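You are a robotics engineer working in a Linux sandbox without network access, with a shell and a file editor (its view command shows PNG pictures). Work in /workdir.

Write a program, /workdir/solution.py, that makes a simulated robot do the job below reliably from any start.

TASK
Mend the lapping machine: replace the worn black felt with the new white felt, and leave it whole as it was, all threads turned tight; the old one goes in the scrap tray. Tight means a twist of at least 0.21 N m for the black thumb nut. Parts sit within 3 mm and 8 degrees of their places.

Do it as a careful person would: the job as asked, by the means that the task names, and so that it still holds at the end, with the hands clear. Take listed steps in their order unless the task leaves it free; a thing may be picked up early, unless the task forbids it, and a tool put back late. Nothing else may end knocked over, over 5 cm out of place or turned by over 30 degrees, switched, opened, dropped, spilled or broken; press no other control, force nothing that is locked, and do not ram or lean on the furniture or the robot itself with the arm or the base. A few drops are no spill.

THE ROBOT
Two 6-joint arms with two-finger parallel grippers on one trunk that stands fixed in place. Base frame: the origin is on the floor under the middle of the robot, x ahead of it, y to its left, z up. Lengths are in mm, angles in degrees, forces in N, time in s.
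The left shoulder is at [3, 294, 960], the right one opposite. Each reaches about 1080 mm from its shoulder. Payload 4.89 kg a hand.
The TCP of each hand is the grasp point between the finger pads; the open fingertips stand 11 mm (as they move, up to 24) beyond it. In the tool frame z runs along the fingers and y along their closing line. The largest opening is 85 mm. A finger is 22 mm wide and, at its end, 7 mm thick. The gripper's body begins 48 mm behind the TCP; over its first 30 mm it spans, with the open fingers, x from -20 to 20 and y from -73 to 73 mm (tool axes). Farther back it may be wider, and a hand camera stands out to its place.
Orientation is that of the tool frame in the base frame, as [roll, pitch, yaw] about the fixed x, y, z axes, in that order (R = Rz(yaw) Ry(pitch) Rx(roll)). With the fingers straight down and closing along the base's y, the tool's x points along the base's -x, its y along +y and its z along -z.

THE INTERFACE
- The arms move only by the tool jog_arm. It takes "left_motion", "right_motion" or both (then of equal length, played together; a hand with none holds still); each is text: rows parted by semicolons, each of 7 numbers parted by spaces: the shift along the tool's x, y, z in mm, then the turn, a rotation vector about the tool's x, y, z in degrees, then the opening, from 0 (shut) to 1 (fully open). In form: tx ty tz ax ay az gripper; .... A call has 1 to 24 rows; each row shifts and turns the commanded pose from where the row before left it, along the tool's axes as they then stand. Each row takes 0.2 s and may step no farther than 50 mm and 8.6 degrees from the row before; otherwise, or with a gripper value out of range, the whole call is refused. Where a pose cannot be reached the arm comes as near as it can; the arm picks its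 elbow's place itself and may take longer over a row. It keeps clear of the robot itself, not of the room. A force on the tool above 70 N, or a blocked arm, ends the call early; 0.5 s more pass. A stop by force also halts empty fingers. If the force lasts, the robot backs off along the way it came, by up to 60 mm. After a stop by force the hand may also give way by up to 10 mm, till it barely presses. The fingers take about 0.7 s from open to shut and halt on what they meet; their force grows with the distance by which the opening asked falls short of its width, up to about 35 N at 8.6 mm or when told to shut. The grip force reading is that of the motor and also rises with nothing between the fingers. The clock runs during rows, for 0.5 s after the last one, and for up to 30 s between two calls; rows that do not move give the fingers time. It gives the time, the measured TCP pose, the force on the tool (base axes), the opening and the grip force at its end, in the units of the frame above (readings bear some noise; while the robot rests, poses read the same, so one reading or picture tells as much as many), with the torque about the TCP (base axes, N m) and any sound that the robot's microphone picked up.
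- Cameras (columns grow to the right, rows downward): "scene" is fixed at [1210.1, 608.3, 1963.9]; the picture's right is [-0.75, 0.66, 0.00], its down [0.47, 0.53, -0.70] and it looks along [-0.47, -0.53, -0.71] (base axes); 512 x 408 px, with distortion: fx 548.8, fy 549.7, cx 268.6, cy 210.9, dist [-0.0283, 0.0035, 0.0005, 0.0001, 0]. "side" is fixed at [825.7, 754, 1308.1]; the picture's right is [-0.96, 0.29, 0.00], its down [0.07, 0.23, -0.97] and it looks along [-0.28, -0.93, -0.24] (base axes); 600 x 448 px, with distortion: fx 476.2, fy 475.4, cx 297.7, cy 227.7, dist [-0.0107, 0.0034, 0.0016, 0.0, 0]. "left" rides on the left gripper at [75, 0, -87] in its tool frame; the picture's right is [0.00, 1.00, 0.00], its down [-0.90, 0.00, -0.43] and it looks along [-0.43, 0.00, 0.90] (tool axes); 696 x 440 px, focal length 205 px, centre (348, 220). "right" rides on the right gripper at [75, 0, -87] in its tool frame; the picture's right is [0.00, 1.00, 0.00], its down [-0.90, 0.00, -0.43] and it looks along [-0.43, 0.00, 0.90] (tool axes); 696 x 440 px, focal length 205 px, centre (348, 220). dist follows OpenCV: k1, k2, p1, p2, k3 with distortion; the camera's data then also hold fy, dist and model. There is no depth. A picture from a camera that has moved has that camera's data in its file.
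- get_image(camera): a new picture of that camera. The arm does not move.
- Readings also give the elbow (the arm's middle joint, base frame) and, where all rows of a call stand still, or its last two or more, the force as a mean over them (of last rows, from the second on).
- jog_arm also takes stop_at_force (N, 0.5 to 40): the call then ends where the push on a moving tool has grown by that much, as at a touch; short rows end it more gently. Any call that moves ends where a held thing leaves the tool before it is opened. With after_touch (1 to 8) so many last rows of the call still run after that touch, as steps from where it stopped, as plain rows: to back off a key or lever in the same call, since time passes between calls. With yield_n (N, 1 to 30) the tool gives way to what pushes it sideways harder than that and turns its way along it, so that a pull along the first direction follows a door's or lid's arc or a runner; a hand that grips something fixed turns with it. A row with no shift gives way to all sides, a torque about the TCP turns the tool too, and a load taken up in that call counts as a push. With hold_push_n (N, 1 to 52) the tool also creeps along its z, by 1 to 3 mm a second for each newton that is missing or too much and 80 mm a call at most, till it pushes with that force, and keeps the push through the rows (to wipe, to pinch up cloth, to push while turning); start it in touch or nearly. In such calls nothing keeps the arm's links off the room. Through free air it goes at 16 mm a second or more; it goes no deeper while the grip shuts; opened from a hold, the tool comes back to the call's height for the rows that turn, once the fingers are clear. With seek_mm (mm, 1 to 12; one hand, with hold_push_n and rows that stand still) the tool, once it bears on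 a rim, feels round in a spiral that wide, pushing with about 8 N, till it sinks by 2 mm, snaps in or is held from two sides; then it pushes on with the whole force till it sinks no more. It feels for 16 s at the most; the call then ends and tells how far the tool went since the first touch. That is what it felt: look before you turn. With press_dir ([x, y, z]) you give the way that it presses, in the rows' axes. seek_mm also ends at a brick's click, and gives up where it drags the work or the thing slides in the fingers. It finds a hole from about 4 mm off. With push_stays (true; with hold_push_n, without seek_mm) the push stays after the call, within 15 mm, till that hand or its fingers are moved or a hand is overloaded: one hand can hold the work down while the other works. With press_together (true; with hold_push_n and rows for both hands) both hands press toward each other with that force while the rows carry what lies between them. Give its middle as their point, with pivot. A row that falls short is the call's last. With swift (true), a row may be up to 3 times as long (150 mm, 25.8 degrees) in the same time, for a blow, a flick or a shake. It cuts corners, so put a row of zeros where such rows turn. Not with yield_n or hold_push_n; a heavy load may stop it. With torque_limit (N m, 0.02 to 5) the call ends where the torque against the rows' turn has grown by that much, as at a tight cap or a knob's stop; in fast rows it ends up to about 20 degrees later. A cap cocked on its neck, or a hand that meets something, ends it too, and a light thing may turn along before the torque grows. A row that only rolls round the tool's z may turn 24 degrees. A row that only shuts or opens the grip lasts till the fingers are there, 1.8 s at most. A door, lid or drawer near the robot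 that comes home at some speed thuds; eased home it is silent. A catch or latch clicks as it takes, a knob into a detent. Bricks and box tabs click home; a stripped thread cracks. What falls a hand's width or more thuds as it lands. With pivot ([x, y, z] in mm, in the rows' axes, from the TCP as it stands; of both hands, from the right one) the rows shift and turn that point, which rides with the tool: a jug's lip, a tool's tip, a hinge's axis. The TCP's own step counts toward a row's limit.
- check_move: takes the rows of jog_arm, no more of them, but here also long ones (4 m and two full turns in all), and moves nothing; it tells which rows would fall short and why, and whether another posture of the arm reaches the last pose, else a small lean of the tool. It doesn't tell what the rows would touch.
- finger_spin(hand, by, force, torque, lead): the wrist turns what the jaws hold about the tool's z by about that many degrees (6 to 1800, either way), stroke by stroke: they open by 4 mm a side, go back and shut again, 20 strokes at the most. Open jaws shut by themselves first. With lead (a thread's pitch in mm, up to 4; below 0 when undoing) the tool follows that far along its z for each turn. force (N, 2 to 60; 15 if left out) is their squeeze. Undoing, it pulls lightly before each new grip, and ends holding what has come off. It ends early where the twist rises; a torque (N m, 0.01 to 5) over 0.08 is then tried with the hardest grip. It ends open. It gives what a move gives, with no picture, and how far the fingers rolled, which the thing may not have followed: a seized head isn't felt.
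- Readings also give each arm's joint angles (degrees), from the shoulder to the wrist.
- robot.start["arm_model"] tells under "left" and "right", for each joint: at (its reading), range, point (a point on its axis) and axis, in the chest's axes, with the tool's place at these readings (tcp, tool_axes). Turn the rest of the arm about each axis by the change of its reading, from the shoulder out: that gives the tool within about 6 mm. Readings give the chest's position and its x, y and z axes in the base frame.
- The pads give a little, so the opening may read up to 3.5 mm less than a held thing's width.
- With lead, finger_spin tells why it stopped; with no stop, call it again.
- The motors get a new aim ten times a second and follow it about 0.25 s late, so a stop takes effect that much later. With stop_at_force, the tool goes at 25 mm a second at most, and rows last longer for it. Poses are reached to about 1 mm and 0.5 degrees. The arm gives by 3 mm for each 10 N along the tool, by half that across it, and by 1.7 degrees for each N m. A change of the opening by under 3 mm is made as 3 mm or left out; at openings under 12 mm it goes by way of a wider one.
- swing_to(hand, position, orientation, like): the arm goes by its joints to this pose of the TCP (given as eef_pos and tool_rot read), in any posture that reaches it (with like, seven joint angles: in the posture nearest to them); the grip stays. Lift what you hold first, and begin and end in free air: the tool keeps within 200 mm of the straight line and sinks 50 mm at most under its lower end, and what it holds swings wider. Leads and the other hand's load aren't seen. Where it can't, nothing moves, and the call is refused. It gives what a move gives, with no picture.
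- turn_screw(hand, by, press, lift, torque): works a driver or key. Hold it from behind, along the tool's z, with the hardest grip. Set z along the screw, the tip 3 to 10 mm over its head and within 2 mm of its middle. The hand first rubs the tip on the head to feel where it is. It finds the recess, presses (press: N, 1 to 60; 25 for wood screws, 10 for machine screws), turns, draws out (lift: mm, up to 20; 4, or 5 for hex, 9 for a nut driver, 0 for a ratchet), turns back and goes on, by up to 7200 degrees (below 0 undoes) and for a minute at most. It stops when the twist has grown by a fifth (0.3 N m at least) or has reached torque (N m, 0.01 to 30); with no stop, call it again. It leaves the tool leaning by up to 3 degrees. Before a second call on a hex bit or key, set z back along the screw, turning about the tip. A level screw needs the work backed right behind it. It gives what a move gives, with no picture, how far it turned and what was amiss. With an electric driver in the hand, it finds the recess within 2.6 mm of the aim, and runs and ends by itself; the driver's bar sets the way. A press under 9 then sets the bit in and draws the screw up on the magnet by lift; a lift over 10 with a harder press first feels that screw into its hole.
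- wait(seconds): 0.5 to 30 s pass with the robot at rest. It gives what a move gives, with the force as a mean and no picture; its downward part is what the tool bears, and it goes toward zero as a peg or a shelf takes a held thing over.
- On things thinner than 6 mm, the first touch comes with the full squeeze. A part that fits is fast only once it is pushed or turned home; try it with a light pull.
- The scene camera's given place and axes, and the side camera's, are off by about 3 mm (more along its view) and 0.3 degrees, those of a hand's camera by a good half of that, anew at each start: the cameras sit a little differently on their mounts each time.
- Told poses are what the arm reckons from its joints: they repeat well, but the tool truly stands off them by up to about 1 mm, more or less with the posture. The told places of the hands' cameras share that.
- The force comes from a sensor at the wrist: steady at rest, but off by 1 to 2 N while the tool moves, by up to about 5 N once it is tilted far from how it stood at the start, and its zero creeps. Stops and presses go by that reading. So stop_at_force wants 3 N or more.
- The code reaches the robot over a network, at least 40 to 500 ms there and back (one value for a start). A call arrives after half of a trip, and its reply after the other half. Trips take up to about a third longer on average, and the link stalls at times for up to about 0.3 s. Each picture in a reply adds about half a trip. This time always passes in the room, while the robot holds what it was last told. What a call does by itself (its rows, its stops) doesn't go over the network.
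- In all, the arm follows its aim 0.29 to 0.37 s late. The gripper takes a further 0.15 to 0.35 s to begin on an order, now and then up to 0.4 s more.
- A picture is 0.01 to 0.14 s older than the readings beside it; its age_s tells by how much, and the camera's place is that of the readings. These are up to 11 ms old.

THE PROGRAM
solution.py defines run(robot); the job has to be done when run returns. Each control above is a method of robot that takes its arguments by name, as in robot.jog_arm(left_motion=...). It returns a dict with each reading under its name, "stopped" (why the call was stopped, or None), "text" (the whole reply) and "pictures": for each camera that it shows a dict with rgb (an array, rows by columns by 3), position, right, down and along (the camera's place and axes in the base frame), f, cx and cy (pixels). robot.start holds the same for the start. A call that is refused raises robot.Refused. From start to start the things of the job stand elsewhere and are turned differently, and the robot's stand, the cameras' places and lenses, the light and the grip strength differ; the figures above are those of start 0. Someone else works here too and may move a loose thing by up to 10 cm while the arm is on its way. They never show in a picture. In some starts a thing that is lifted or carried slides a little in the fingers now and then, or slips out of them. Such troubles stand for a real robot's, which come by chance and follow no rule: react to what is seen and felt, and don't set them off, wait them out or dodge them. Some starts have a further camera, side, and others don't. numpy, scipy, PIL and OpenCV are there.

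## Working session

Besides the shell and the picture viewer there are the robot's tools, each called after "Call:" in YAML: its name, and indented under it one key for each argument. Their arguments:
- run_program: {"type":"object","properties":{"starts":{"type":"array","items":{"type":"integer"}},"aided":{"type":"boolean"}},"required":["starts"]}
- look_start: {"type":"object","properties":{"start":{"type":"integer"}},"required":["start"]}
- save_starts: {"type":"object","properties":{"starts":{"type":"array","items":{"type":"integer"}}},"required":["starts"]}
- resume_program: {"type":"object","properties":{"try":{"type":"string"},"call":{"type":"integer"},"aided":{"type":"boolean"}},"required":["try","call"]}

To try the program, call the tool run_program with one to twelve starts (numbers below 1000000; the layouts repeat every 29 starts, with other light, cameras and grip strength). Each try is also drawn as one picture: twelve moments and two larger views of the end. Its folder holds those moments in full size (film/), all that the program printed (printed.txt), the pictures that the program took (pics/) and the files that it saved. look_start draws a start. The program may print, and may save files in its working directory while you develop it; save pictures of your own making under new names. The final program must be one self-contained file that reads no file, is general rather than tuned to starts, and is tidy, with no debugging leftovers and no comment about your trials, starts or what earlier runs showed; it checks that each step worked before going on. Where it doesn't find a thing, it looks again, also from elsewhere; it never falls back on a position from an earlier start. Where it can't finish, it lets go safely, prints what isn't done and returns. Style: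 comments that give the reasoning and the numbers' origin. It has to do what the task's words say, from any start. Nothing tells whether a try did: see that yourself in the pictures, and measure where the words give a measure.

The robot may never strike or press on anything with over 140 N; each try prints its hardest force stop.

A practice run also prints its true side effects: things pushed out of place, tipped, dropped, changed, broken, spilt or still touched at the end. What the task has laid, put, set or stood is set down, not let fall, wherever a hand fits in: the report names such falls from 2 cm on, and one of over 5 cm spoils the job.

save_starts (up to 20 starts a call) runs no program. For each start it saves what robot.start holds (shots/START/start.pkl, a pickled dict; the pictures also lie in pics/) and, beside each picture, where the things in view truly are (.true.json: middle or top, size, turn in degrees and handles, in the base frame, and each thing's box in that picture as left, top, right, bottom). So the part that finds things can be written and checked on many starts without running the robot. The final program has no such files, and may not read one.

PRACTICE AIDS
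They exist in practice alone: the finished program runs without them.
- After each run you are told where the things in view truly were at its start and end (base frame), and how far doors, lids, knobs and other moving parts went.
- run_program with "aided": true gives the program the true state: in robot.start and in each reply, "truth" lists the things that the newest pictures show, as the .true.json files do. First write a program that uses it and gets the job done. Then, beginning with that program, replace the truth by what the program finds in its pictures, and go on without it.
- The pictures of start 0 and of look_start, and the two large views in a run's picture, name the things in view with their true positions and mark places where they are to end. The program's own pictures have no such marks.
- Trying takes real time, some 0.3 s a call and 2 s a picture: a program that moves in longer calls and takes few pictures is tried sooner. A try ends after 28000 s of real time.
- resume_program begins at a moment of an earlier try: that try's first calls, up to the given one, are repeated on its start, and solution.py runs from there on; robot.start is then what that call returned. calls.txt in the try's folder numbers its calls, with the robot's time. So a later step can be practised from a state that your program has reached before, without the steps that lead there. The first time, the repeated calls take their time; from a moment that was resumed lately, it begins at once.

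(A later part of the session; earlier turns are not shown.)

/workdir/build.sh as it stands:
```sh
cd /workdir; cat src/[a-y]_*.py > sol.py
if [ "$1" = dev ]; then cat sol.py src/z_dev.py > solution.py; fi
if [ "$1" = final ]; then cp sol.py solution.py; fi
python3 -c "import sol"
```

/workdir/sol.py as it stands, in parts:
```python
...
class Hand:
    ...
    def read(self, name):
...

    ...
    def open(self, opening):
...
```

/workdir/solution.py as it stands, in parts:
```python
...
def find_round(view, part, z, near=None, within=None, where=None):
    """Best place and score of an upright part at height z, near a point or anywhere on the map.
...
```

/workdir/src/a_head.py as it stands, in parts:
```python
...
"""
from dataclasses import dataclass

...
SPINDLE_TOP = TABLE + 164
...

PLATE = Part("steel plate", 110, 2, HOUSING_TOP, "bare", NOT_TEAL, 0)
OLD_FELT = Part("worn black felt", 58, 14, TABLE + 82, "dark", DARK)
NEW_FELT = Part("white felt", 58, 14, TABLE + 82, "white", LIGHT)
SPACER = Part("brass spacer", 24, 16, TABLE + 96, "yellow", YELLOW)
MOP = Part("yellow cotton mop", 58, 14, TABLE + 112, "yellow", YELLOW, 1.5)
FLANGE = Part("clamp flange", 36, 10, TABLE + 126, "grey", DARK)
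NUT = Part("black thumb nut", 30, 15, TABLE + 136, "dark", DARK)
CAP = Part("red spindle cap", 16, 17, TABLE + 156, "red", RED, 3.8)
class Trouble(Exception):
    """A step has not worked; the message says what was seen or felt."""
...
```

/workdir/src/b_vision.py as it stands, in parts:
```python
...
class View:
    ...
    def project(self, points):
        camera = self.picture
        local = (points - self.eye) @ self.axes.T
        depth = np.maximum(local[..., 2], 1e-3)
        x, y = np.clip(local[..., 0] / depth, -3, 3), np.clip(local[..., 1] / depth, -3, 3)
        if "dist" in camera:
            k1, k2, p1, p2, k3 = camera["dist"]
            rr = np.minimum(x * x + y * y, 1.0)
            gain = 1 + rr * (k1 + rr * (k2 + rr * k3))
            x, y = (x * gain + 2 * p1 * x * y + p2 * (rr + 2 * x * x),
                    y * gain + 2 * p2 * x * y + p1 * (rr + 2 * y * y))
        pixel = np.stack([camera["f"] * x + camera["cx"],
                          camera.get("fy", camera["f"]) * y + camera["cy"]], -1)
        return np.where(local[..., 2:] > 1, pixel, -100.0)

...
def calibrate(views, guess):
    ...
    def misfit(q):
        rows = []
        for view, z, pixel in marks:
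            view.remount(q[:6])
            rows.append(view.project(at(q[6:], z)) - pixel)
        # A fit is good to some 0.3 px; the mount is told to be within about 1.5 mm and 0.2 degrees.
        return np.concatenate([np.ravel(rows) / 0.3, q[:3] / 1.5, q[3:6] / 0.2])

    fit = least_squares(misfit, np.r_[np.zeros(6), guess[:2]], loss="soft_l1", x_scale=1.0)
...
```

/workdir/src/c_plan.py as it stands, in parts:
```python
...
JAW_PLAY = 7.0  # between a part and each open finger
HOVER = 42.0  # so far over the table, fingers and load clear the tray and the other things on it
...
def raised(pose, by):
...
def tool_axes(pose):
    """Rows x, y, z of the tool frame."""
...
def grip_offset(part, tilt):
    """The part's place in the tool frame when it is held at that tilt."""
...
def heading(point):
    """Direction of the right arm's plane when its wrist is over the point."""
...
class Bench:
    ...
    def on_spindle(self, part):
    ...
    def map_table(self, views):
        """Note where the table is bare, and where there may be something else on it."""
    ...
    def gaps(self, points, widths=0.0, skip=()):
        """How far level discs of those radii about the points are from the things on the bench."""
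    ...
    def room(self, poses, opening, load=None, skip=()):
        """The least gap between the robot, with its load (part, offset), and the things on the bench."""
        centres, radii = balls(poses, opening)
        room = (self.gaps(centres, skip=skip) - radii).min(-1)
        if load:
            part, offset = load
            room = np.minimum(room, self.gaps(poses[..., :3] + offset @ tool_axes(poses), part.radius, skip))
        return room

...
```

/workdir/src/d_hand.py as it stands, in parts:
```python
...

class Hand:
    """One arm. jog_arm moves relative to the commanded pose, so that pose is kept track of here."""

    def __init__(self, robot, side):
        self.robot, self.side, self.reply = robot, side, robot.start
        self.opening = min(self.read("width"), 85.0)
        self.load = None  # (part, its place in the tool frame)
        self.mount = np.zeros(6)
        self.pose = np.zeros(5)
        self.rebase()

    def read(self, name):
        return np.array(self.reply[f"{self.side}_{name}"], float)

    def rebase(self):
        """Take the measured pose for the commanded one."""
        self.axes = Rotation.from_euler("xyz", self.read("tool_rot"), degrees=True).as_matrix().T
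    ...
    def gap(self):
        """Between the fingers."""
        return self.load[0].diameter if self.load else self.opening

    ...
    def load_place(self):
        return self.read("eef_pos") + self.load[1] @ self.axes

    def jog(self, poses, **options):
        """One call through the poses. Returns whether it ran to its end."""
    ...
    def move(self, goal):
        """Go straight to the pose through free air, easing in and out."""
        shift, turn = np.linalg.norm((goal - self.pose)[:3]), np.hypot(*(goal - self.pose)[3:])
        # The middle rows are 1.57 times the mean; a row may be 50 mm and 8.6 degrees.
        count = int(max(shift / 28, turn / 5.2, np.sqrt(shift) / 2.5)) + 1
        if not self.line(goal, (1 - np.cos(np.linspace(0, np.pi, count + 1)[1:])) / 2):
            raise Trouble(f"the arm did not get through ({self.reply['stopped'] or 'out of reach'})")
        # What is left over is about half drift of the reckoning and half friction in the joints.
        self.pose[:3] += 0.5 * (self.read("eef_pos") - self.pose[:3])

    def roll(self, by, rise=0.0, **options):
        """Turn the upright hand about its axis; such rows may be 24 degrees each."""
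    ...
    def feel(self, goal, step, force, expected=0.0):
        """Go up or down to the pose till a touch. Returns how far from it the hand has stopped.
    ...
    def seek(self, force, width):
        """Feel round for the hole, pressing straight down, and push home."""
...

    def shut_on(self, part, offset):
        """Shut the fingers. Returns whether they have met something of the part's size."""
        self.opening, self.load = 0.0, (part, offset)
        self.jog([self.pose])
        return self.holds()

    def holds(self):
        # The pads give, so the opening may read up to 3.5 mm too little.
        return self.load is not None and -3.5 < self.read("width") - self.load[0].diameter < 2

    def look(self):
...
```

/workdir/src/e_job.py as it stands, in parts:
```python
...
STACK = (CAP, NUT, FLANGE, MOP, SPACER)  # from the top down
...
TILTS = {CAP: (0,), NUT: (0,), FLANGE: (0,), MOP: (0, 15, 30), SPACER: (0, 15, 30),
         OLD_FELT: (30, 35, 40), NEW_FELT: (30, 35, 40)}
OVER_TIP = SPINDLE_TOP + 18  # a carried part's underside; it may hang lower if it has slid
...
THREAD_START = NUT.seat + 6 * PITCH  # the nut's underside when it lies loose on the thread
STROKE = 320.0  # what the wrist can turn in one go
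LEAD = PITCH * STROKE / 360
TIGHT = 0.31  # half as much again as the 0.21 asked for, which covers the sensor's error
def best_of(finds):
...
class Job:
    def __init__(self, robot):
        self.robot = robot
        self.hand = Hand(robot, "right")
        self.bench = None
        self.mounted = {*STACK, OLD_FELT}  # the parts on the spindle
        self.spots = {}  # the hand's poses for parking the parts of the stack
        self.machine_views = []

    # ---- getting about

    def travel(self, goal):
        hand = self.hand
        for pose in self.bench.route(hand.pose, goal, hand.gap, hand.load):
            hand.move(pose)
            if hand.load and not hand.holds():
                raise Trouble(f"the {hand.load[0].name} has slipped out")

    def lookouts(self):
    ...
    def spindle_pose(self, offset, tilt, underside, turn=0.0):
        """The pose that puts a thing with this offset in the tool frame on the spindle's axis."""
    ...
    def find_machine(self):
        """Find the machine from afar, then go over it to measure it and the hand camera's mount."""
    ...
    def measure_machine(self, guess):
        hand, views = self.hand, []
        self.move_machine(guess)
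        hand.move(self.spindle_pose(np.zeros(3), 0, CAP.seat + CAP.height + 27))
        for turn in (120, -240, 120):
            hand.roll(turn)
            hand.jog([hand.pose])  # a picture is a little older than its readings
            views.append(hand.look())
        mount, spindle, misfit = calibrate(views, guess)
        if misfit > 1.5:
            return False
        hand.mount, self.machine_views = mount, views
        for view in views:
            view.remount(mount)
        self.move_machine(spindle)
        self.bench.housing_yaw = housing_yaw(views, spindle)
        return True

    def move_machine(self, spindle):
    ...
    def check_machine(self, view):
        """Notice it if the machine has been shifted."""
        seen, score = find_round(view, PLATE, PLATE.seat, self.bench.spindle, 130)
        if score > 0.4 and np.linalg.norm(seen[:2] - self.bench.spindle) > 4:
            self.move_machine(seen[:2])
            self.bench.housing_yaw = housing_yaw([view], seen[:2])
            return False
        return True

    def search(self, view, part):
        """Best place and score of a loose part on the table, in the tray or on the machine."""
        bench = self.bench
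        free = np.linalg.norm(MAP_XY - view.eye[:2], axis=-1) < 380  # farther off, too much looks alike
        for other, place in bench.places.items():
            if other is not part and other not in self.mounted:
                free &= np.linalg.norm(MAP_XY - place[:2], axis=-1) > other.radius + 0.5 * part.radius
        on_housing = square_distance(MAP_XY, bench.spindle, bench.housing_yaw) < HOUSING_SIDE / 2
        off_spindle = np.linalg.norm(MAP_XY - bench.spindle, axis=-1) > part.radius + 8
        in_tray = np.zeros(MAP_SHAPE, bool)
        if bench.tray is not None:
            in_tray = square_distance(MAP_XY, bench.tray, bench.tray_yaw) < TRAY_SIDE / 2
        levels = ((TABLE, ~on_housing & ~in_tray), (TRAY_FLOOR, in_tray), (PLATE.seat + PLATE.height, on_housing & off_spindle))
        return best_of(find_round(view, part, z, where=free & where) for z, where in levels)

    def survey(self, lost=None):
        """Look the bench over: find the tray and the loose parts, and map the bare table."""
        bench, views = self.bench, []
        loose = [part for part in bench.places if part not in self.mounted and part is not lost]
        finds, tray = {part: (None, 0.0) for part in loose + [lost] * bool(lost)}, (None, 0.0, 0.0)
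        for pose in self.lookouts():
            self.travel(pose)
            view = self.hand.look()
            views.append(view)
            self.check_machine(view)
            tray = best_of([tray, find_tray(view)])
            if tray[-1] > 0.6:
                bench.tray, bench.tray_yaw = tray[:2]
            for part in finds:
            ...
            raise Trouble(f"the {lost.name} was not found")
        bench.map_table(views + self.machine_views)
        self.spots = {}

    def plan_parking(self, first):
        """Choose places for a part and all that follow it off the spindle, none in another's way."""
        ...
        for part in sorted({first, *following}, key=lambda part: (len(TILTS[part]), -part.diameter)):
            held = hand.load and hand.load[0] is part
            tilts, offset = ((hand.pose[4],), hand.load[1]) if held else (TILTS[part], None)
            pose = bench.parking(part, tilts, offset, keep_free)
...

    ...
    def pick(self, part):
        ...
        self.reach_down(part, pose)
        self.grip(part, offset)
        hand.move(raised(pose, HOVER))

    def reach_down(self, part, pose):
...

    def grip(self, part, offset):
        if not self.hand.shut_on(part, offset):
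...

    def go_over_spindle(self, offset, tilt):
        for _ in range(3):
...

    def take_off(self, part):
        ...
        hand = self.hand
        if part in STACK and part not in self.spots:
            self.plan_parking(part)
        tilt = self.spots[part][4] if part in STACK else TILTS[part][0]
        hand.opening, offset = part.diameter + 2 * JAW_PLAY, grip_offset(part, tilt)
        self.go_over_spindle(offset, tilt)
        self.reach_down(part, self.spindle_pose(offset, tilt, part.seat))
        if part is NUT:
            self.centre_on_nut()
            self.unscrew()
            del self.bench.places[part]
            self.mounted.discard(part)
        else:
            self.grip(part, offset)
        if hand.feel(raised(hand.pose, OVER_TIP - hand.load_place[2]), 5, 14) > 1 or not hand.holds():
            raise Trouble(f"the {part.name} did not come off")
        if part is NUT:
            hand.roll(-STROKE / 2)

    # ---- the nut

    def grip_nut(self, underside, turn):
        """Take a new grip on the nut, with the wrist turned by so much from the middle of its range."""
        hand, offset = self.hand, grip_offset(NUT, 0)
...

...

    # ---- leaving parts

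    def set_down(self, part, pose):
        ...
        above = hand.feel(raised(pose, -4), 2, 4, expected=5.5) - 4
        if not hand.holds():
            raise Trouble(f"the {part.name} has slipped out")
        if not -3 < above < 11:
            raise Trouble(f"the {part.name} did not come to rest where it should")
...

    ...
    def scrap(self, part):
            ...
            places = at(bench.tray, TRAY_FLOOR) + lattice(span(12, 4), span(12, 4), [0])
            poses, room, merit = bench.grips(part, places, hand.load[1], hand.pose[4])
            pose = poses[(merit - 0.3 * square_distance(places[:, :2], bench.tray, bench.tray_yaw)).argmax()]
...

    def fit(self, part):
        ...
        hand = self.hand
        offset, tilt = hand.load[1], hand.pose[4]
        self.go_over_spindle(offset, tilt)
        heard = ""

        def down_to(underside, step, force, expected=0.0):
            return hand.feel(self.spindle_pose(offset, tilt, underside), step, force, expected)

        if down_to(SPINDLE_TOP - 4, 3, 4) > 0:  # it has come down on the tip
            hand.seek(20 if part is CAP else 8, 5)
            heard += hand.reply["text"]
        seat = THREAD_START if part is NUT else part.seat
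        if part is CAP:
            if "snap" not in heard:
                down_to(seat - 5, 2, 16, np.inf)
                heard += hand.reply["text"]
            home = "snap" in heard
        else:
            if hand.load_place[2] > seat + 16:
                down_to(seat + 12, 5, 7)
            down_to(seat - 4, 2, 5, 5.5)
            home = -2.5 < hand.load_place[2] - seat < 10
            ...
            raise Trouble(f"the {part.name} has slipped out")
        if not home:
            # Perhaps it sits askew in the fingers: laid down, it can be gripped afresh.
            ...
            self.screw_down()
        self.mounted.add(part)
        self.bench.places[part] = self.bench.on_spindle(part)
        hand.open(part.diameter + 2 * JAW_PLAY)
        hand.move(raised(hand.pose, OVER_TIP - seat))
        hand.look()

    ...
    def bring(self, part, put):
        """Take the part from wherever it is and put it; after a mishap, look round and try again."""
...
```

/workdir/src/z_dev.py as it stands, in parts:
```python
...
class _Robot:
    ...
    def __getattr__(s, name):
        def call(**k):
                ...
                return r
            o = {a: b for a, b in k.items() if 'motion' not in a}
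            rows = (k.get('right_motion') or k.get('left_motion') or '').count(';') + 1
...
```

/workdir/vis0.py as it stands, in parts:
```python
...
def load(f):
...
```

```bash
cd /workdir && python3 - <<'E'
s=open('src/b_vision.py').read()
s=s.replace("        return np.where(local[..., 2:] > 1, pixel, -100.0)","        return np.where(local[..., 2:] > 1, pixel - 0.5, -100.0)  # cx and cy count from the pixels' edge")
s=s.replace("q[:3] / 1.5, q[3:6] / 0.2]","q[:3] / [1.5, 1.5, 0.6], q[3:6] / 0.2]")
s=s.replace("""        # A fit is good to some 0.3 px; the mount is told to be within about 1.5 mm and 0.2 degrees.
""","""        # A fit is good to some 0.3 px; the mount is told to be within about 1.5 mm and 0.2 degrees.
        # These marks say little about a shift along the view, so that is held near zero.
""")
open('src/b_vision.py','w').write(s)
E
sed -i 's/Part("steel plate", 110,/Part("steel plate", 108.6,/' src/a_head.py; sh build.sh && python3 t7.py | tail -2 && python3 t8.py
```

```text
[-0.02 -0.08  0.56 -0.17 -0.09 -0.08] [0.51 1.1  0.52 1.06 0.58 1.01]
cap-plate [-0.07 -0.01] [0.42 0.21] mop-plate [ 0.58 -0.09] [0.33 0.11]
013_start0 [-1.37  0.86 -0.28 -0.12 -0.07 -0.06] [-0.02  0.39] 0.96 [-0.4 -0.1] [-0.6  0. ]
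      0.3/0.55 0.2/0.55 0.4/0.55 0.4/0.55 0.5/0.56 0.7/0.55
013_start10 [-0.88  1.17 -0.36 -0.16  0.02 -0.01] [-0.39 -0.31] 0.83 [-0.5 -0.1] [-0.5  0.6]
      0.7/0.60 0.7/0.59 0.6/0.59 0.4/0.60 0.5/0.60 0.8/0.51 0.5/0.51 0.4/0.60 0.6/0.60 0.7/0.60 0.5/0.60 0.5/0.59
013_start16 [ 0.4  -0.38 -0.07 -0.01 -0.03 -0.  ] [0.26 0.24] 1.42 [ 1.3 -0.3] [1. 0.]
      0.5/0.63 0.5/0.62 0.6/0.63 0.7/0.63 0.6/0.61 0.8/0.58 0.8/0.59 0.5/0.61 0.6/0.63 0.3/0.63
013_start8 [-0.2  -0.39 -0.13 -0.05  0.04  0.01] [0.05 1.15] 1.25 [0.2 1.5] [-0.2  1.7]
      1.4/0.59 1.4/0.59 0.9/0.59
014_start1 [ 1.02 -0.23 -0.11 -0.04 -0.15 -0.03] [0.34 0.52] 0.53 [ 0.3 -0.3] [0.6 0.1]
      0.5/0.57 0.6/0.57 0.5/0.57 0.3/0.58 0.6/0.57 0.6/0.55 0.7/0.55 0.5/0.57 0.7/0.57 0.4/0.57 0.5/0.57 0.4/0.57
014_start2 [ 1.34 -0.34  0.11  0.13 -0.13 -0.02] [0.5  0.54] 1.26 [ 0.4 -0.2] [ 0.8 -0.7]
      0.3/0.57 0.6/0.57 0.4/0.57 0.2/0.57 0.4/0.58 0.1/0.53 0.3/0.53 0.4/0.57 0.3/0.57 0.7/0.57 0.4/0.57 0.6/0.57
014_start4 [-0.14  1.03 -0.45 -0.29  0.07  0.03] [-0.95  0.06] 0.69 [-0.8  0.1] [-1.4  0.5]
      0.5/0.61 0.7/0.61 0.7/0.61 0.4/0.61 0.7/0.61 0.9/0.61 0.2/0.58 0.2/0.57 0.6/0.61 0.5/0.61 0.5/0.61 0.7/0.61 0.8/0.61
014_start5 [ 1.35  0.13  0.02  0.12 -0.02  0.02] [-0.1  -0.23] 0.92 [ 0.7 -1.1] [ 0.8 -0.8]
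      0.6/0.59 0.9/0.59 0.4/0.60 0.5/0.59 0.8/0.59 0.9/0.57 0.8/0.57 0.8/0.59 0.6/0.59 0.5/0.59 0.7/0.59 0.5/0.59
014_start6 [-0.55 -0.64  0.04  0.08  0.11  0.03] [-0.2  -0.12] 1.33 [ 0.5 -0.3] [ 0.2 -0.5]
      0.3/0.57 0.2/0.56 0.9/0.56 0.3/0.57 0.4/0.59 0.6/0.49 0.6/0.49 0.4/0.56 0.5/0.59 0.3/0.57 0.3/0.57 0.4/0.58 0.4/0.57 0.3/0.57
014_start8 [-0.11 -0.3  -0.16 -0.09  0.08  0.03] [-0.55  1.01] 0.92 [-0.4  0.9] [-0.9  1.3]
      1.1/0.59 1.0/0.59 1.1/0.59 1.1/0.59 1.0/0.59
```

```bash
cd /workdir && sed -i 's/"yellow", YELLOW, 1.5)/"yellow", YELLOW)/' src/a_head.py && python3 - <<'E'
s=open('src/d_hand.py').read()
s=s.replace('''            self.rebase()
        return not self.reply["stopped"] and not astray
''','''            self.rebase()
        if self.load and not self.holds(self.load[0]):
            part = self.load[0]
            self.open(part.diameter + 2 * JAW_PLAY)
            raise Trouble(f"the {part.name} has slipped out of the fingers")
        return not self.reply["stopped"] and not astray
''')
s=s.replace('''        # What is left over is about half drift of the reckoning and half friction in the joints.
        self.pose[:3] += 0.5 * (self.read("eef_pos") - self.pose[:3])
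''','''        # A little that is left over is half drift of the reckoning and half friction in the joints.
        pose, axes = self.pose, self.axes
        self.rebase()
        if np.linalg.norm((self.pose - pose)[:3]) < 2 and abs(self.axes - axes).max() < 0.012:
            self.pose = (self.pose + pose) / 2
            self.axes = Rotation.from_matrix([self.axes, axes]).mean().as_matrix()
''')
s=s.replace('''        self.opening, self.load = 0.0, (part, offset)
        self.jog([self.pose])
        return self.holds()

    def holds(self):
        # The pads give, so the opening may read up to 3.5 mm too little.
        return self.load is not None and -3.5 < self.read("width") - self.load[0].diameter < 2
''','''        self.opening = 0.0
        self.jog([self.pose])
        if not self.holds(part):
            self.open(part.diameter + 2 * JAW_PLAY)
            raise Trouble(f"the fingers missed the {part.name}")
        self.load = Load(part, offset, tilt)

    def holds(self, part):
        # The pads give, so the opening may read up to 3.5 mm too little.
        return -3.5 < self.read("width") - part.diameter < 2
''').replace('''def shut_on(self, part, offset):
        """Shut the fingers. Returns whether they have met something of the part's size."""''','''def shut_on(self, part, offset, tilt):
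        """Shut the fingers; they have to meet something of the part's size."""''')
s=s.replace("self.load[0].diameter","self.load.part.diameter").replace("self.load[1]","self.load.offset").replace("self.load[0]","self.load.part").replace("  # (part, its place in the tool frame)","")
s=s.replace('class Hand:','''# A held part, its place in the tool frame, and the tilt at which it lies level.
Load = namedtuple("Load", "part offset tilt")


class Hand:''')
open('src/d_hand.py','w').write(s)
s=open('src/a_head.py').read().replace("from dataclasses","from collections import namedtuple\nfrom dataclasses"); open('src/a_head.py','w').write(s)
s=open('src/c_plan.py').read()
s=s.replace('''            part, offset = load
            room = np.minimum(room, self.gaps(poses[..., :3] + offset @ tool_axes(poses), part.radius, skip))''','''            place = poses[..., :3] + load.offset @ tool_axes(poses)
            room = np.minimum(room, self.gaps(place, load.part.radius, skip))''').replace("with its load (part, offset),","with its load,")
open('src/c_plan.py','w').write(s)

s=open('src/e_job.py').read()
s=s.replace('''            hand.move(pose)
            if hand.load and not hand.holds():
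                raise Trouble(f"the {hand.load[0].name} has slipped out")
''','''            hand.move(pose)
''')
s=s.replace('''        if hand.load and not hand.holds():
            hand.open(hand.gap + 2 * JAW_PLAY)
''','')
s=s.replace("if misfit > 1.5:","if misfit > 2.5:")
s=s.replace("        self.machine_views = []\n","        self.machine_views = []\n        self.nut_height = NUT.seat  # of its underside, while it is on the spindle\n")
s=s.replace("np.linalg.norm(seen[:2] - self.bench.spindle) > 4","np.linalg.norm(seen[:2] - self.bench.spindle) > 5")
s=s.replace('''        return best_of(find_round(view, part, z, where=free & where) for z, where in levels)
''','''        finds = [find_round(view, part, z, where=free & where) for z, where in levels]
        if part is NEW_FELT and OLD_FELT in self.mounted:
            return best_of(finds)
        # It may also have dropped down the spindle.
        return best_of(finds + [find_round(view, part, THREAD_START if part is NUT else part.seat, bench.spindle, 1.5)])
''')
s=s.replace('''        bench.map_table(views + self.machine_views)
''','''        if lost and bench.places[lost][2] > PLATE.seat + 10:
            self.mounted.add(lost)
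        bench.map_table(views + self.machine_views)
''')
s=s.replace("held = hand.load and hand.load[0] is part","held = hand.load and hand.load.part is part").replace("((hand.pose[4],), hand.load[1])","((hand.load.tilt,), hand.load.offset)")
s=s.replace('''        self.grip(part, offset)
        hand.move(raised(pose, HOVER))
''','''        hand.shut_on(part, offset, pose[4])
        del bench.places[part]
        hand.move(raised(pose, HOVER))
''')
a=s.index('    def grip(self, part, offset):'); b=s.index('    def go_over_spindle')
s=s[:a]+s[b:]
a=s.index('        if part in STACK and part not in self.spots:'); b=s.index('    # ---- the nut')
s=s[:a]+'''        if part in STACK and part not in self.spots:
            self.plan_parking(part)
        tilt = self.spots[part][4] if part in STACK else TILTS[part][0]
        hand.opening, offset = part.diameter + 2 * JAW_PLAY, grip_offset(part, tilt)
        self.go_over_spindle(offset, tilt)
        self.reach_down(part, self.spindle_pose(offset, tilt, self.nut_height if part is NUT else part.seat))
        if part is NUT:
            self.centre_on_nut()
            self.unscrew()
        else:
            hand.shut_on(part, offset, tilt)
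        # Up to the tip, a part that slips only drops back to where it was.
        for underside in (SPINDLE_TOP - 3, OVER_TIP):
            if hand.feel(self.spindle_pose(offset, tilt, underside, hand.pose[3] - heading(self.bench.spindle)), 5, 14) > 1:
                hand.open(part.diameter + 2 * JAW_PLAY)
                raise Trouble(f"the {part.name} sticks on the spindle")
            self.mounted.discard(part)
            self.bench.places.pop(part, None)
        if part is NUT:
            hand.roll(-STROKE / 2)

'''+s[b:]
a=s.index('    def grip_nut'); b=s.index('    # ---- leaving parts')
s=s[:a]+'''    def grip_nut(self, turn):
        """Take a new grip on the nut, with the wrist turned by so much from the middle of its range."""
        hand, offset = self.hand, grip_offset(NUT, 0)
        if hand.load:
            hand.open(NUT.diameter + 2 * JAW_PLAY)
        pose = self.spindle_pose(offset, 0, self.nut_height, turn)
        hand.roll(pose[3] - hand.pose[3])
        hand.move(pose)
        free = hand.read("ft_force")
        hand.shut_on(NUT, offset, 0)
        return hand.read("ft_force") - free

    def centre_on_nut(self):
        """Feel where the spindle is: jaws that shut off centre are pushed sideways."""
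        for turn in (30, -60, -150):
            push = self.grip_nut(turn)
            line = self.hand.axes[1, :2]
            # The arm gives by 0.15 mm for each newton across the tool.
            off = (self.hand.read("eef_pos")[:2] - self.bench.spindle + 0.15 * push[:2]) @ line
            self.move_machine(self.bench.spindle + 0.7 * off * line)

    def nut_is_free(self):
        """Try the nut with a light pull: 2 mm against the thread come to about 5 N."""
        hand, pose = self.hand, self.hand.pose
        before = hand.read("ft_force")[2]
        hand.jog([raised(pose, 2), raised(pose, 2)])
        free = before - hand.read("ft_force")[2] < 2.5 and hand.read("eef_pos")[2] > pose[2] + 0.8
        hand.jog([pose])
        return free

    def unscrew(self):
        for _ in range(14):
            self.grip_nut(-STROKE / 2)
            if not self.hand.roll(STROKE, LEAD):
                raise Trouble("the nut would not turn")
            self.nut_height = min(self.nut_height + LEAD, THREAD_START)
            if self.nut_height + LEAD > THREAD_START and self.nut_is_free():
                self.nut_height = THREAD_START
                return
        raise Trouble("the nut does not come off")

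    def screw_down(self):
        hand = self.hand
        for stroke in range(12):
            self.grip_nut(STROKE / 2)
            # The first stroke presses a little, so that the thread catches.
            if not hand.roll(-STROKE, -LEAD - (1.0 if stroke == 0 else 0.0), torque_limit=0.1):
                break
            self.nut_height = max(self.nut_height - LEAD, NUT.seat)
        else:
            raise Trouble("the nut turns without coming home")
        self.nut_height = NUT.seat
        self.grip_nut(60)
        slack = hand.read("moment")[2]
        for _ in range(50):
            hand.roll(-3.0)
            if hand.read("moment")[2] - slack > TIGHT:
                return
        raise Trouble("the nut does not get tight")

'''+s[b:]
s=s.replace('''        if not hand.holds():
            raise Trouble(f"the {part.name} has slipped out")
''','')
s=s.replace("hand.load[1], hand.pose[4])","hand.load.offset, hand.load.tilt)").replace("offset, tilt = hand.load[1], hand.pose[4]","_, offset, tilt = hand.load").replace("hand.load[1]","hand.load.offset")
a=s.index('        heard = ""'); b=s.index('        if not home:')
s=s[:a]+'''
        def down_to(underside, step, force, expected=0.0):
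            return hand.feel(self.spindle_pose(offset, tilt, underside), step, force, expected)

        on_tip = down_to(SPINDLE_TOP - 4, 3, 4) > 0
        if on_tip or part is CAP:
            hand.seek(20 if part is CAP else 8, 5)
        seat = THREAD_START if part is NUT else part.seat
        if part is CAP:
            home = "snap" in hand.reply["text"]
        else:
            if hand.load_place[2] > seat + 16:
                down_to(seat + 12, 5, 7)
            down_to(seat - 4, 2, 5, 5.5)
            home = -2.5 < hand.load_place[2] - seat < 10
'''+s[b:]
s=s.replace('''        if part is NUT:
            self.screw_down()
        self.mounted.add(part)
        self.bench.places[part] = self.bench.on_spindle(part)
''','''        self.mounted.add(part)
        self.bench.places[part] = self.bench.on_spindle(part)
        if part is NUT:
            self.screw_down()
''')
open('src/e_job.py','w').write(s)
s=open('src/z_dev.py').read()
s=s.replace("            o = {a: b for a, b in k.items() if 'motion' not in a}","            o = {a: b for a, b in k.items() if 'motion' not in a and a != 'press_dir'}").replace("[:110]","[24:70]")
open('src/z_dev.py','w').write(s)
E
cat > exp_cap.py <<'E'

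def _work(self):
    Hand(self.robot, "left").move(np.array([400, 480, 1280, 0, 0]))
    self.find_machine()
    self.survey(NEW_FELT)
    for k in range(4):
        self.bring(CAP, self.park)
        self.bring(CAP, self.fit)
Job.work = _work
E
sh build.sh dev; cat exp_cap.py >> solution.py
```

```text
(no output)
```

Call:
run_program:
  starts: [8,37,66,11,12,13,15,17]
  aided: true

```text
start 8: the program ran to its end; ended at 246 s after 136 calls; force stops 0; side effects: none; picture: runs/015_start8/film.png
truly, at the start (base frame, mm): lapping machine middle [739.0, -130.0, 1022.0], turned -90.0 degrees; white felt middle [676.0, -2.0, 947.0], turned -73.0 degrees; brass spacer middle [739.0, -130.0, 1044.0], turned -90.0 degrees; yellow cotton mop middle [739.0, -130.0, 1059.0], turned -90.0 degrees; clamp flange middle [739.0, -130.0, 1071.0], turned -90.0 degrees; black thumb nut middle [739.0, -130.0, 1083.0], turned -90.0 degrees; red spindle cap middle [739.0, -130.0, 1104.0], turned -90.0 degrees; worn black felt middle [739.0, -130.0, 1029.0], turned -90.0 degrees; scrap tray top [692.0, 172.0, 944.0], turned -71.0 degrees
truly, at the end (base frame, mm): lapping machine middle [739.0, -130.0, 1022.0], turned -90.0 degrees; white felt middle [676.0, -2.0, 947.0], turned -73.0 degrees; brass spacer middle [739.0, -130.0, 1044.0], turned -90.0 degrees; yellow cotton mop middle [739.0, -130.0, 1059.0], turned -90.0 degrees; clamp flange middle [739.0, -130.0, 1071.0], turned -90.0 degrees; black thumb nut middle [739.0, -130.0, 1083.0], turned -90.0 degrees; red spindle cap middle [739.0, -130.0, 1104.0], turned -88.0 degrees; worn black felt middle [739.0, -130.0, 1029.0], turned -90.0 degrees; scrap tray top [692.0, 172.0, 944.0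], turned -71.0 degrees; bench scale tare button middle [834.0, 10.0, 959.0], slid to -0.0 (shut 0.0, open 2.0); polishing cloth middle [908.0, -147.0, 941.0], its own corners [[808.0, -43.0, 941.0], [802.0, -241.0, 941.0], [1001.0, -247.0, 941.0], [1007.0, -50.0, 941.0]], 100% lying open; bench scale middle [920.0, 65.0, 949.0], turned -90.0 degrees; scrap tray middle [692.0, 172.0, 952.0], turned -71.0 degrees; order card middle [1075.0, -100.0, 941.0], its own corners [[1037.0, -152.0, 940.0], [1113.0, -152.0, 940.0], [1113.0, -48.0, 940.0], [1037.0, -48.0, 940.0]], 100% lying open; ink pad middle [885.0, 213.0, 948.0], turned -90.0 degrees
truly, parts that move: bench scale tare button slides from 0 (shut) to 2 (open) mm: -0 at the start, -0 to -0 on the way, -0 at the end
calls 136

start 37: the program ran to its end; ended at 224 s after 133 calls; force stops 0; side effects: none; picture: runs/015_start37/film.png
truly, at the start (base frame, mm): lapping machine middle [739.0, -131.0, 1022.0], turned -90.0 degrees; white felt middle [676.0, -2.0, 947.0], turned -73.0 degrees; brass spacer middle [739.0, -131.0, 1044.0], turned -90.0 degrees; yellow cotton mop middle [739.0, -131.0, 1059.0], turned -90.0 degrees; clamp flange middle [739.0, -131.0, 1071.0], turned -90.0 degrees; black thumb nut middle [739.0, -131.0, 1083.0], turned -90.0 degrees; red spindle cap middle [739.0, -131.0, 1104.0], turned -90.0 degrees; worn black felt middle [739.0, -131.0, 1029.0], turned -90.0 degrees; scrap tray top [692.0, 172.0, 944.0], turned -71.0 degrees
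truly, at the end (base frame, mm): lapping machine middle [739.0, -131.0, 1022.0], turned -90.0 degrees; white felt middle [676.0, -2.0, 947.0], turned -73.0 degrees; brass spacer middle [739.0, -131.0, 1044.0], turned -90.0 degrees; yellow cotton mop middle [739.0, -131.0, 1059.0], turned -90.0 degrees; clamp flange middle [739.0, -131.0, 1071.0], turned -90.0 degrees; black thumb nut middle [739.0, -131.0, 1083.0], turned -90.0 degrees; red spindle cap middle [739.0, -131.0, 1104.0], turned -90.0 degrees; worn black felt middle [739.0, -131.0, 1029.0], turned -90.0 degrees; scrap tray top [692.0, 172.0, 944.0], turned -71.0 degrees; bench scale tare button middle [834.0, 10.0, 959.0], slid to -0.0 (shut 0.0, open 2.0); polishing cloth middle [907.0, -147.0, 941.0], its own corners [[808.0, -44.0, 941.0], [802.0, -241.0, 941.0], [1001.0, -247.0, 941.0], [1007.0, -50.0, 941.0]], 100% lying open; bench scale middle [920.0, 65.0, 949.0], turned -90.0 degrees; scrap tray middle [692.0, 172.0, 952.0], turned -71.0 degrees; order card middle [1075.0, -100.0, 941.0], its own corners [[1037.0, -153.0, 940.0], [1113.0, -153.0, 940.0], [1113.0, -48.0, 940.0], [1037.0, -48.0, 940.0]], 100% lying open; ink pad middle [885.0, 213.0, 948.0], turned -90.0 degrees
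truly, parts that move: bench scale tare button slides from 0 (shut) to 2 (open) mm: -0 at the start, -0 to -0 on the way, -0 at the end; top drawer slides from 0 (shut) to 475 (open) mm: 0 at the start, 0 to 0 on the way, 0 at the end
calls 133

start 66: the program ran to its end; ended at 240 s after 133 calls; force stops 0; side effects: none; picture: runs/015_start66/film.png
truly, at the start (base frame, mm): lapping machine middle [739.0, -131.0, 1022.0], turned -90.0 degrees; white felt middle [676.0, -2.0, 947.0], turned -73.0 degrees; brass spacer middle [739.0, -131.0, 1044.0], turned -90.0 degrees; yellow cotton mop middle [739.0, -131.0, 1059.0], turned -90.0 degrees; clamp flange middle [739.0, -131.0, 1071.0], turned -90.0 degrees; black thumb nut middle [739.0, -131.0, 1083.0], turned -90.0 degrees; red spindle cap middle [739.0, -131.0, 1104.0], turned -90.0 degrees; worn black felt middle [739.0, -131.0, 1029.0], turned -90.0 degrees; scrap tray top [692.0, 172.0, 944.0], turned -71.0 degrees
truly, at the end (base frame, mm): lapping machine middle [739.0, -131.0, 1022.0], turned -90.0 degrees; white felt middle [676.0, -2.0, 947.0], turned -73.0 degrees; brass spacer middle [739.0, -131.0, 1044.0], turned -90.0 degrees; yellow cotton mop middle [739.0, -131.0, 1059.0], turned -90.0 degrees; clamp flange middle [739.0, -131.0, 1071.0], turned -90.0 degrees; black thumb nut middle [739.0, -131.0, 1083.0], turned -90.0 degrees; red spindle cap middle [739.0, -131.0, 1104.0], turned -90.0 degrees; worn black felt middle [739.0, -131.0, 1029.0], turned -90.0 degrees; scrap tray top [692.0, 172.0, 944.0], turned -71.0 degrees; bench scale tare button middle [834.0, 10.0, 959.0], slid to -0.0 (shut 0.0, open 2.0); polishing cloth middle [907.0, -147.0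, 941.0], its own corners [[808.0, -44.0, 941.0], [802.0, -241.0, 941.0], [1001.0, -247.0, 941.0], [1007.0, -50.0, 941.0]], 100% lying open; bench scale middle [920.0, 65.0, 949.0], turned -90.0 degrees; scrap tray middle [692.0, 172.0, 952.0], turned -71.0 degrees; order card middle [1075.0, -100.0, 941.0], its own corners [[1037.0, -153.0, 940.0], [1113.0, -153.0, 940.0], [1113.0, -48.0, 940.0], [1037.0, -48.0, 940.0]], 100% lying open; ink pad middle [885.0, 213.0, 948.0], turned -90.0 degrees
truly, parts that move: bench scale tare button slides from 0 (shut) to 2 (open) mm: -0 at the start, -0 to -0 on the way, -0 at the end; top drawer slides from 0 (shut) to 475 (open) mm: 0 at the start, 0 to 0 on the way, 0 at the end
calls 133

start 11: the program ran to its end; ended at 248 s after 132 calls; force stops 0; side effects: none; picture: runs/015_start11/film.png
truly, at the start (base frame, mm): lapping machine middle [652.0, -186.0, 1022.0], turned -104.0 degrees; white felt middle [697.0, -1.0, 947.0], turned -105.0 degrees; brass spacer middle [652.0, -186.0, 1044.0], turned -104.0 degrees; yellow cotton mop middle [652.0, -186.0, 1059.0], turned -104.0 degrees; clamp flange middle [652.0, -186.0, 1071.0], turned -104.0 degrees; black thumb nut middle [652.0, -186.0, 1083.0], turned -104.0 degrees; red spindle cap middle [652.0, -186.0, 1104.0], turned -104.0 degrees; worn black felt middle [652.0, -186.0, 1029.0], turned -104.0 degrees; scrap tray top [724.0, 114.0, 944.0], turned -93.0 degrees
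truly, at the end (base frame, mm): lapping machine middle [652.0, -186.0, 1022.0], turned -104.0 degrees; white felt middle [697.0, -1.0, 947.0], turned -105.0 degrees; brass spacer middle [652.0, -186.0, 1044.0], turned -104.0 degrees; yellow cotton mop middle [652.0, -186.0, 1059.0], turned -104.0 degrees; clamp flange middle [652.0, -186.0, 1071.0], turned -104.0 degrees; black thumb nut middle [652.0, -186.0, 1083.0], turned -104.0 degrees; red spindle cap middle [652.0, -186.0, 1104.0], turned -122.0 degrees; worn black felt middle [652.0, -186.0, 1029.0], turned -104.0 degrees; scrap tray top [724.0, 114.0, 944.0], turned -93.0 degrees; bench scale tare button middle [834.0, -40.0, 959.0], slid to -0.0 (shut 0.0, open 2.0); polishing cloth middle [907.0, -197.0, 941.0], its own corners [[808.0, -94.0, 941.0], [802.0, -291.0, 941.0], [1001.0, -297.0, 941.0], [1007.0, -100.0, 941.0]], 100% lying open; scrap tray middle [724.0, 114.0, 952.0], turned -93.0 degrees; bench scale middle [920.0, 15.0, 949.0], turned -90.0 degrees
truly, parts that move: bench scale tare button slides from 0 (shut) to 2 (open) mm: -0 at the start, -0 to -0 on the way, -0 at the end
calls 132

start 12: the program ran to its end; ended at 214 s after 135 calls; force stops 0; side effects: none; picture: runs/015_start12/film.png
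truly, at the start (base frame, mm): lapping machine middle [631.0, -57.0, 1022.0], turned -65.0 degrees; white felt middle [584.0, 70.0, 947.0], turned -64.0 degrees; brass spacer middle [631.0, -57.0, 1044.0], turned -65.0 degrees; yellow cotton mop middle [631.0, -57.0, 1059.0], turned -65.0 degrees; clamp flange middle [631.0, -57.0, 1071.0], turned -65.0 degrees; black thumb nut middle [631.0, -57.0, 1083.0], turned -65.0 degrees; red spindle cap middle [631.0, -57.0, 1104.0], turned -65.0 degrees; worn black felt middle [631.0, -57.0, 1029.0], turned -65.0 degrees; scrap tray top [646.0, 262.0, 944.0], turned -85.0 degrees; scrap tray middle [646.0, 262.0, 952.0], turned -85.0 degrees
truly, at the end (base frame, mm): lapping machine middle [631.0, -57.0, 1022.0], turned -65.0 degrees; white felt middle [584.0, 70.0, 947.0], turned -64.0 degrees; brass spacer middle [631.0, -57.0, 1044.0], turned -65.0 degrees; yellow cotton mop middle [631.0, -57.0, 1059.0], turned -65.0 degrees; clamp flange middle [631.0, -57.0, 1071.0], turned -65.0 degrees; black thumb nut middle [631.0, -57.0, 1083.0], turned -65.0 degrees; red spindle cap middle [631.0, -57.0, 1104.0], turned -59.0 degrees; worn black felt middle [631.0, -57.0, 1029.0], turned -65.0 degrees; scrap tray top [646.0, 262.0, 944.0], turned -85.0 degrees; bench scale tare button middle [834.0, 110.0, 959.0], slid to -0.0 (shut 0.0, open 2.0); polishing cloth middle [908.0, -47.0, 941.0], its own corners [[808.0, 56.0, 941.0], [802.0, -141.0, 941.0], [1001.0, -147.0, 941.0], [1007.0, 50.0, 941.0]], 100% lying open; scrap tray middle [646.0, 262.0, 952.0], turned -85.0 degrees; bench scale middle [920.0, 165.0, 949.0], turned -90.0 degrees
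truly, parts that move: bench scale tare button slides from 0 (shut) to 2 (open) mm: -0 at the start, -0 to -0 on the way, -0 at the end
calls 135

start 13: the program ran to its end; ended at 236 s after 132 calls; force stops 0; side effects: none; picture: runs/015_start13/film.png
truly, at the start (base frame, mm): lapping machine middle [710.0, -209.0, 1022.0], turned -71.0 degrees; white felt middle [644.0, -82.0, 947.0], turned -83.0 degrees; brass spacer middle [710.0, -209.0, 1044.0], turned -71.0 degrees; yellow cotton mop middle [710.0, -209.0, 1059.0], turned -71.0 degrees; clamp flange middle [710.0, -209.0, 1071.0], turned -71.0 degrees; black thumb nut middle [710.0, -209.0, 1083.0], turned -71.0 degrees; red spindle cap middle [710.0, -209.0, 1104.0], turned -71.0 degrees; worn black felt middle [710.0, -209.0, 1029.0], turned -71.0 degrees; scrap tray top [647.0, 52.0, 944.0], turned -93.0 degrees
truly, at the end (base frame, mm): lapping machine middle [710.0, -209.0, 1022.0], turned -71.0 degrees; white felt middle [644.0, -82.0, 947.0], turned -83.0 degrees; brass spacer middle [710.0, -209.0, 1044.0], turned -71.0 degrees; yellow cotton mop middle [710.0, -209.0, 1059.0], turned -71.0 degrees; clamp flange middle [710.0, -209.0, 1071.0], turned -71.0 degrees; black thumb nut middle [710.0, -209.0, 1083.0], turned -71.0 degrees; red spindle cap middle [710.0, -209.0, 1104.0], turned -72.0 degrees; worn black felt middle [710.0, -209.0, 1029.0], turned -71.0 degrees; scrap tray top [647.0, 52.0, 944.0], turned -93.0 degrees; bench scale tare button middle [884.0, -90.0, 959.0], slid to -0.0 (shut 0.0, open 2.0); polishing cloth middle [957.0, -247.0, 941.0], its own corners [[858.0, -144.0, 941.0], [852.0, -341.0, 941.0], [1051.0, -347.0, 941.0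], [1057.0, -150.0, 941.0]], 100% lying open; scrap tray middle [647.0, 52.0, 952.0], turned -93.0 degrees; bench scale middle [970.0, -35.0, 949.0], turned -90.0 degrees; ink pad middle [935.0, 113.0, 948.0], turned -90.0 degrees
truly, parts that move: bench scale tare button slides from 0 (shut) to 2 (open) mm: -0 at the start, -0 to -0 on the way, -0 at the end
calls 132

start 15: the program ran to its end; ended at 230 s after 137 calls; force stops 0; side effects: none; picture: runs/015_start15/film.png
truly, at the start (base frame, mm): lapping machine middle [784.0, -176.0, 1022.0], turned -82.0 degrees; white felt middle [763.0, 19.0, 947.0], turned -96.0 degrees; brass spacer middle [784.0, -176.0, 1044.0], turned -82.0 degrees; yellow cotton mop middle [784.0, -176.0, 1059.0], turned -82.0 degrees; clamp flange middle [784.0, -176.0, 1071.0], turned -82.0 degrees; black thumb nut middle [784.0, -176.0, 1083.0], turned -82.0 degrees; red spindle cap middle [784.0, -176.0, 1104.0], turned -82.0 degrees; worn black felt middle [784.0, -176.0, 1029.0], turned -82.0 degrees; scrap tray top [785.0, 113.0, 944.0], turned 47.0 degrees
truly, at the end (base frame, mm): lapping machine middle [784.0, -176.0, 1022.0], turned -82.0 degrees; white felt middle [763.0, 19.0, 947.0], turned -96.0 degrees; brass spacer middle [784.0, -176.0, 1044.0], turned -82.0 degrees; yellow cotton mop middle [784.0, -176.0, 1059.0], turned -82.0 degrees; clamp flange middle [784.0, -176.0, 1071.0], turned -82.0 degrees; black thumb nut middle [784.0, -176.0, 1083.0], turned -82.0 degrees; red spindle cap middle [784.0, -176.0, 1104.0], turned -73.0 degrees; worn black felt middle [784.0, -176.0, 1029.0], turned -82.0 degrees; scrap tray top [785.0, 113.0, 944.0], turned 47.0 degrees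; bench scale tare button middle [984.0, 10.0, 959.0], slid to -0.0 (shut 0.0, open 2.0); polishing cloth middle [1058.0, -147.0, 941.0], its own corners [[958.0, -43.0, 941.0], [952.0, -241.0, 941.0], [1151.0, -247.0, 941.0], [1157.0, -50.0, 941.0]], 100% lying open; scrap tray middle [785.0, 113.0, 952.0], turned 47.0 degrees; bench scale middle [1070.0, 65.0, 949.0], turned -90.0 degrees
truly, parts that move: bench scale tare button slides from 0 (shut) to 2 (open) mm: -0 at the start, -0 to -0 on the way, -0 at the end
calls 137

start 17: the program ran to its end; ended at 267 s after 133 calls; force stops 0; side effects: none; picture: runs/015_start17/film.png
truly, at the start (base frame, mm): lapping machine middle [789.0, -139.0, 1022.0], turned -101.0 degrees; white felt middle [810.0, 21.0, 947.0], turned -120.0 degrees; brass spacer middle [789.0, -139.0, 1044.0], turned -101.0 degrees; yellow cotton mop middle [789.0, -139.0, 1059.0], turned -101.0 degrees; clamp flange middle [789.0, -139.0, 1071.0], turned -101.0 degrees; black thumb nut middle [789.0, -139.0, 1083.0], turned -101.0 degrees; red spindle cap middle [789.0, -139.0, 1104.0], turned -101.0 degrees; worn black felt middle [789.0, -139.0, 1029.0], turned -101.0 degrees; scrap tray top [787.0, 163.0, 944.0], turned -86.0 degrees
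truly, at the end (base frame, mm): lapping machine middle [789.0, -139.0, 1022.0], turned -101.0 degrees; white felt middle [810.0, 21.0, 947.0], turned -120.0 degrees; brass spacer middle [789.0, -139.0, 1044.0], turned -101.0 degrees; yellow cotton mop middle [789.0, -139.0, 1059.0], turned -101.0 degrees; clamp flange middle [789.0, -139.0, 1071.0], turned -101.0 degrees; black thumb nut middle [789.0, -139.0, 1083.0], turned -101.0 degrees; red spindle cap middle [789.0, -139.0, 1104.0], turned -89.0 degrees; worn black felt middle [789.0, -139.0, 1029.0], turned -101.0 degrees; scrap tray top [787.0, 163.0, 944.0], turned -86.0 degrees; bench scale tare button middle [934.0, 10.0, 959.0], slid to -0.0 (shut 0.0, open 2.0); polishing cloth middle [1007.0, -147.0, 941.0], its own corners [[908.0, -44.0, 941.0], [902.0, -241.0, 941.0], [1101.0, -247.0, 941.0], [1107.0, -50.0, 941.0]], 100% lying open; scrap tray middle [787.0, 163.0, 952.0], turned -86.0 degrees; bench scale middle [1020.0, 65.0, 949.0], turned -90.0 degrees; order card middle [1175.0, -100.0, 941.0], its own corners [[1137.0, -153.0, 940.0], [1213.0, -153.0, 940.0], [1213.0, -48.0, 940.0], [1137.0, -48.0, 940.0]], 100% lying open; ink pad middle [985.0, 213.0, 948.0], turned -90.0 degrees
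truly, parts that move: bench scale tare button slides from 0 (shut) to 2 (open) mm: -0 at the start, -0 to -0 on the way, -0 at the end
calls 133
```

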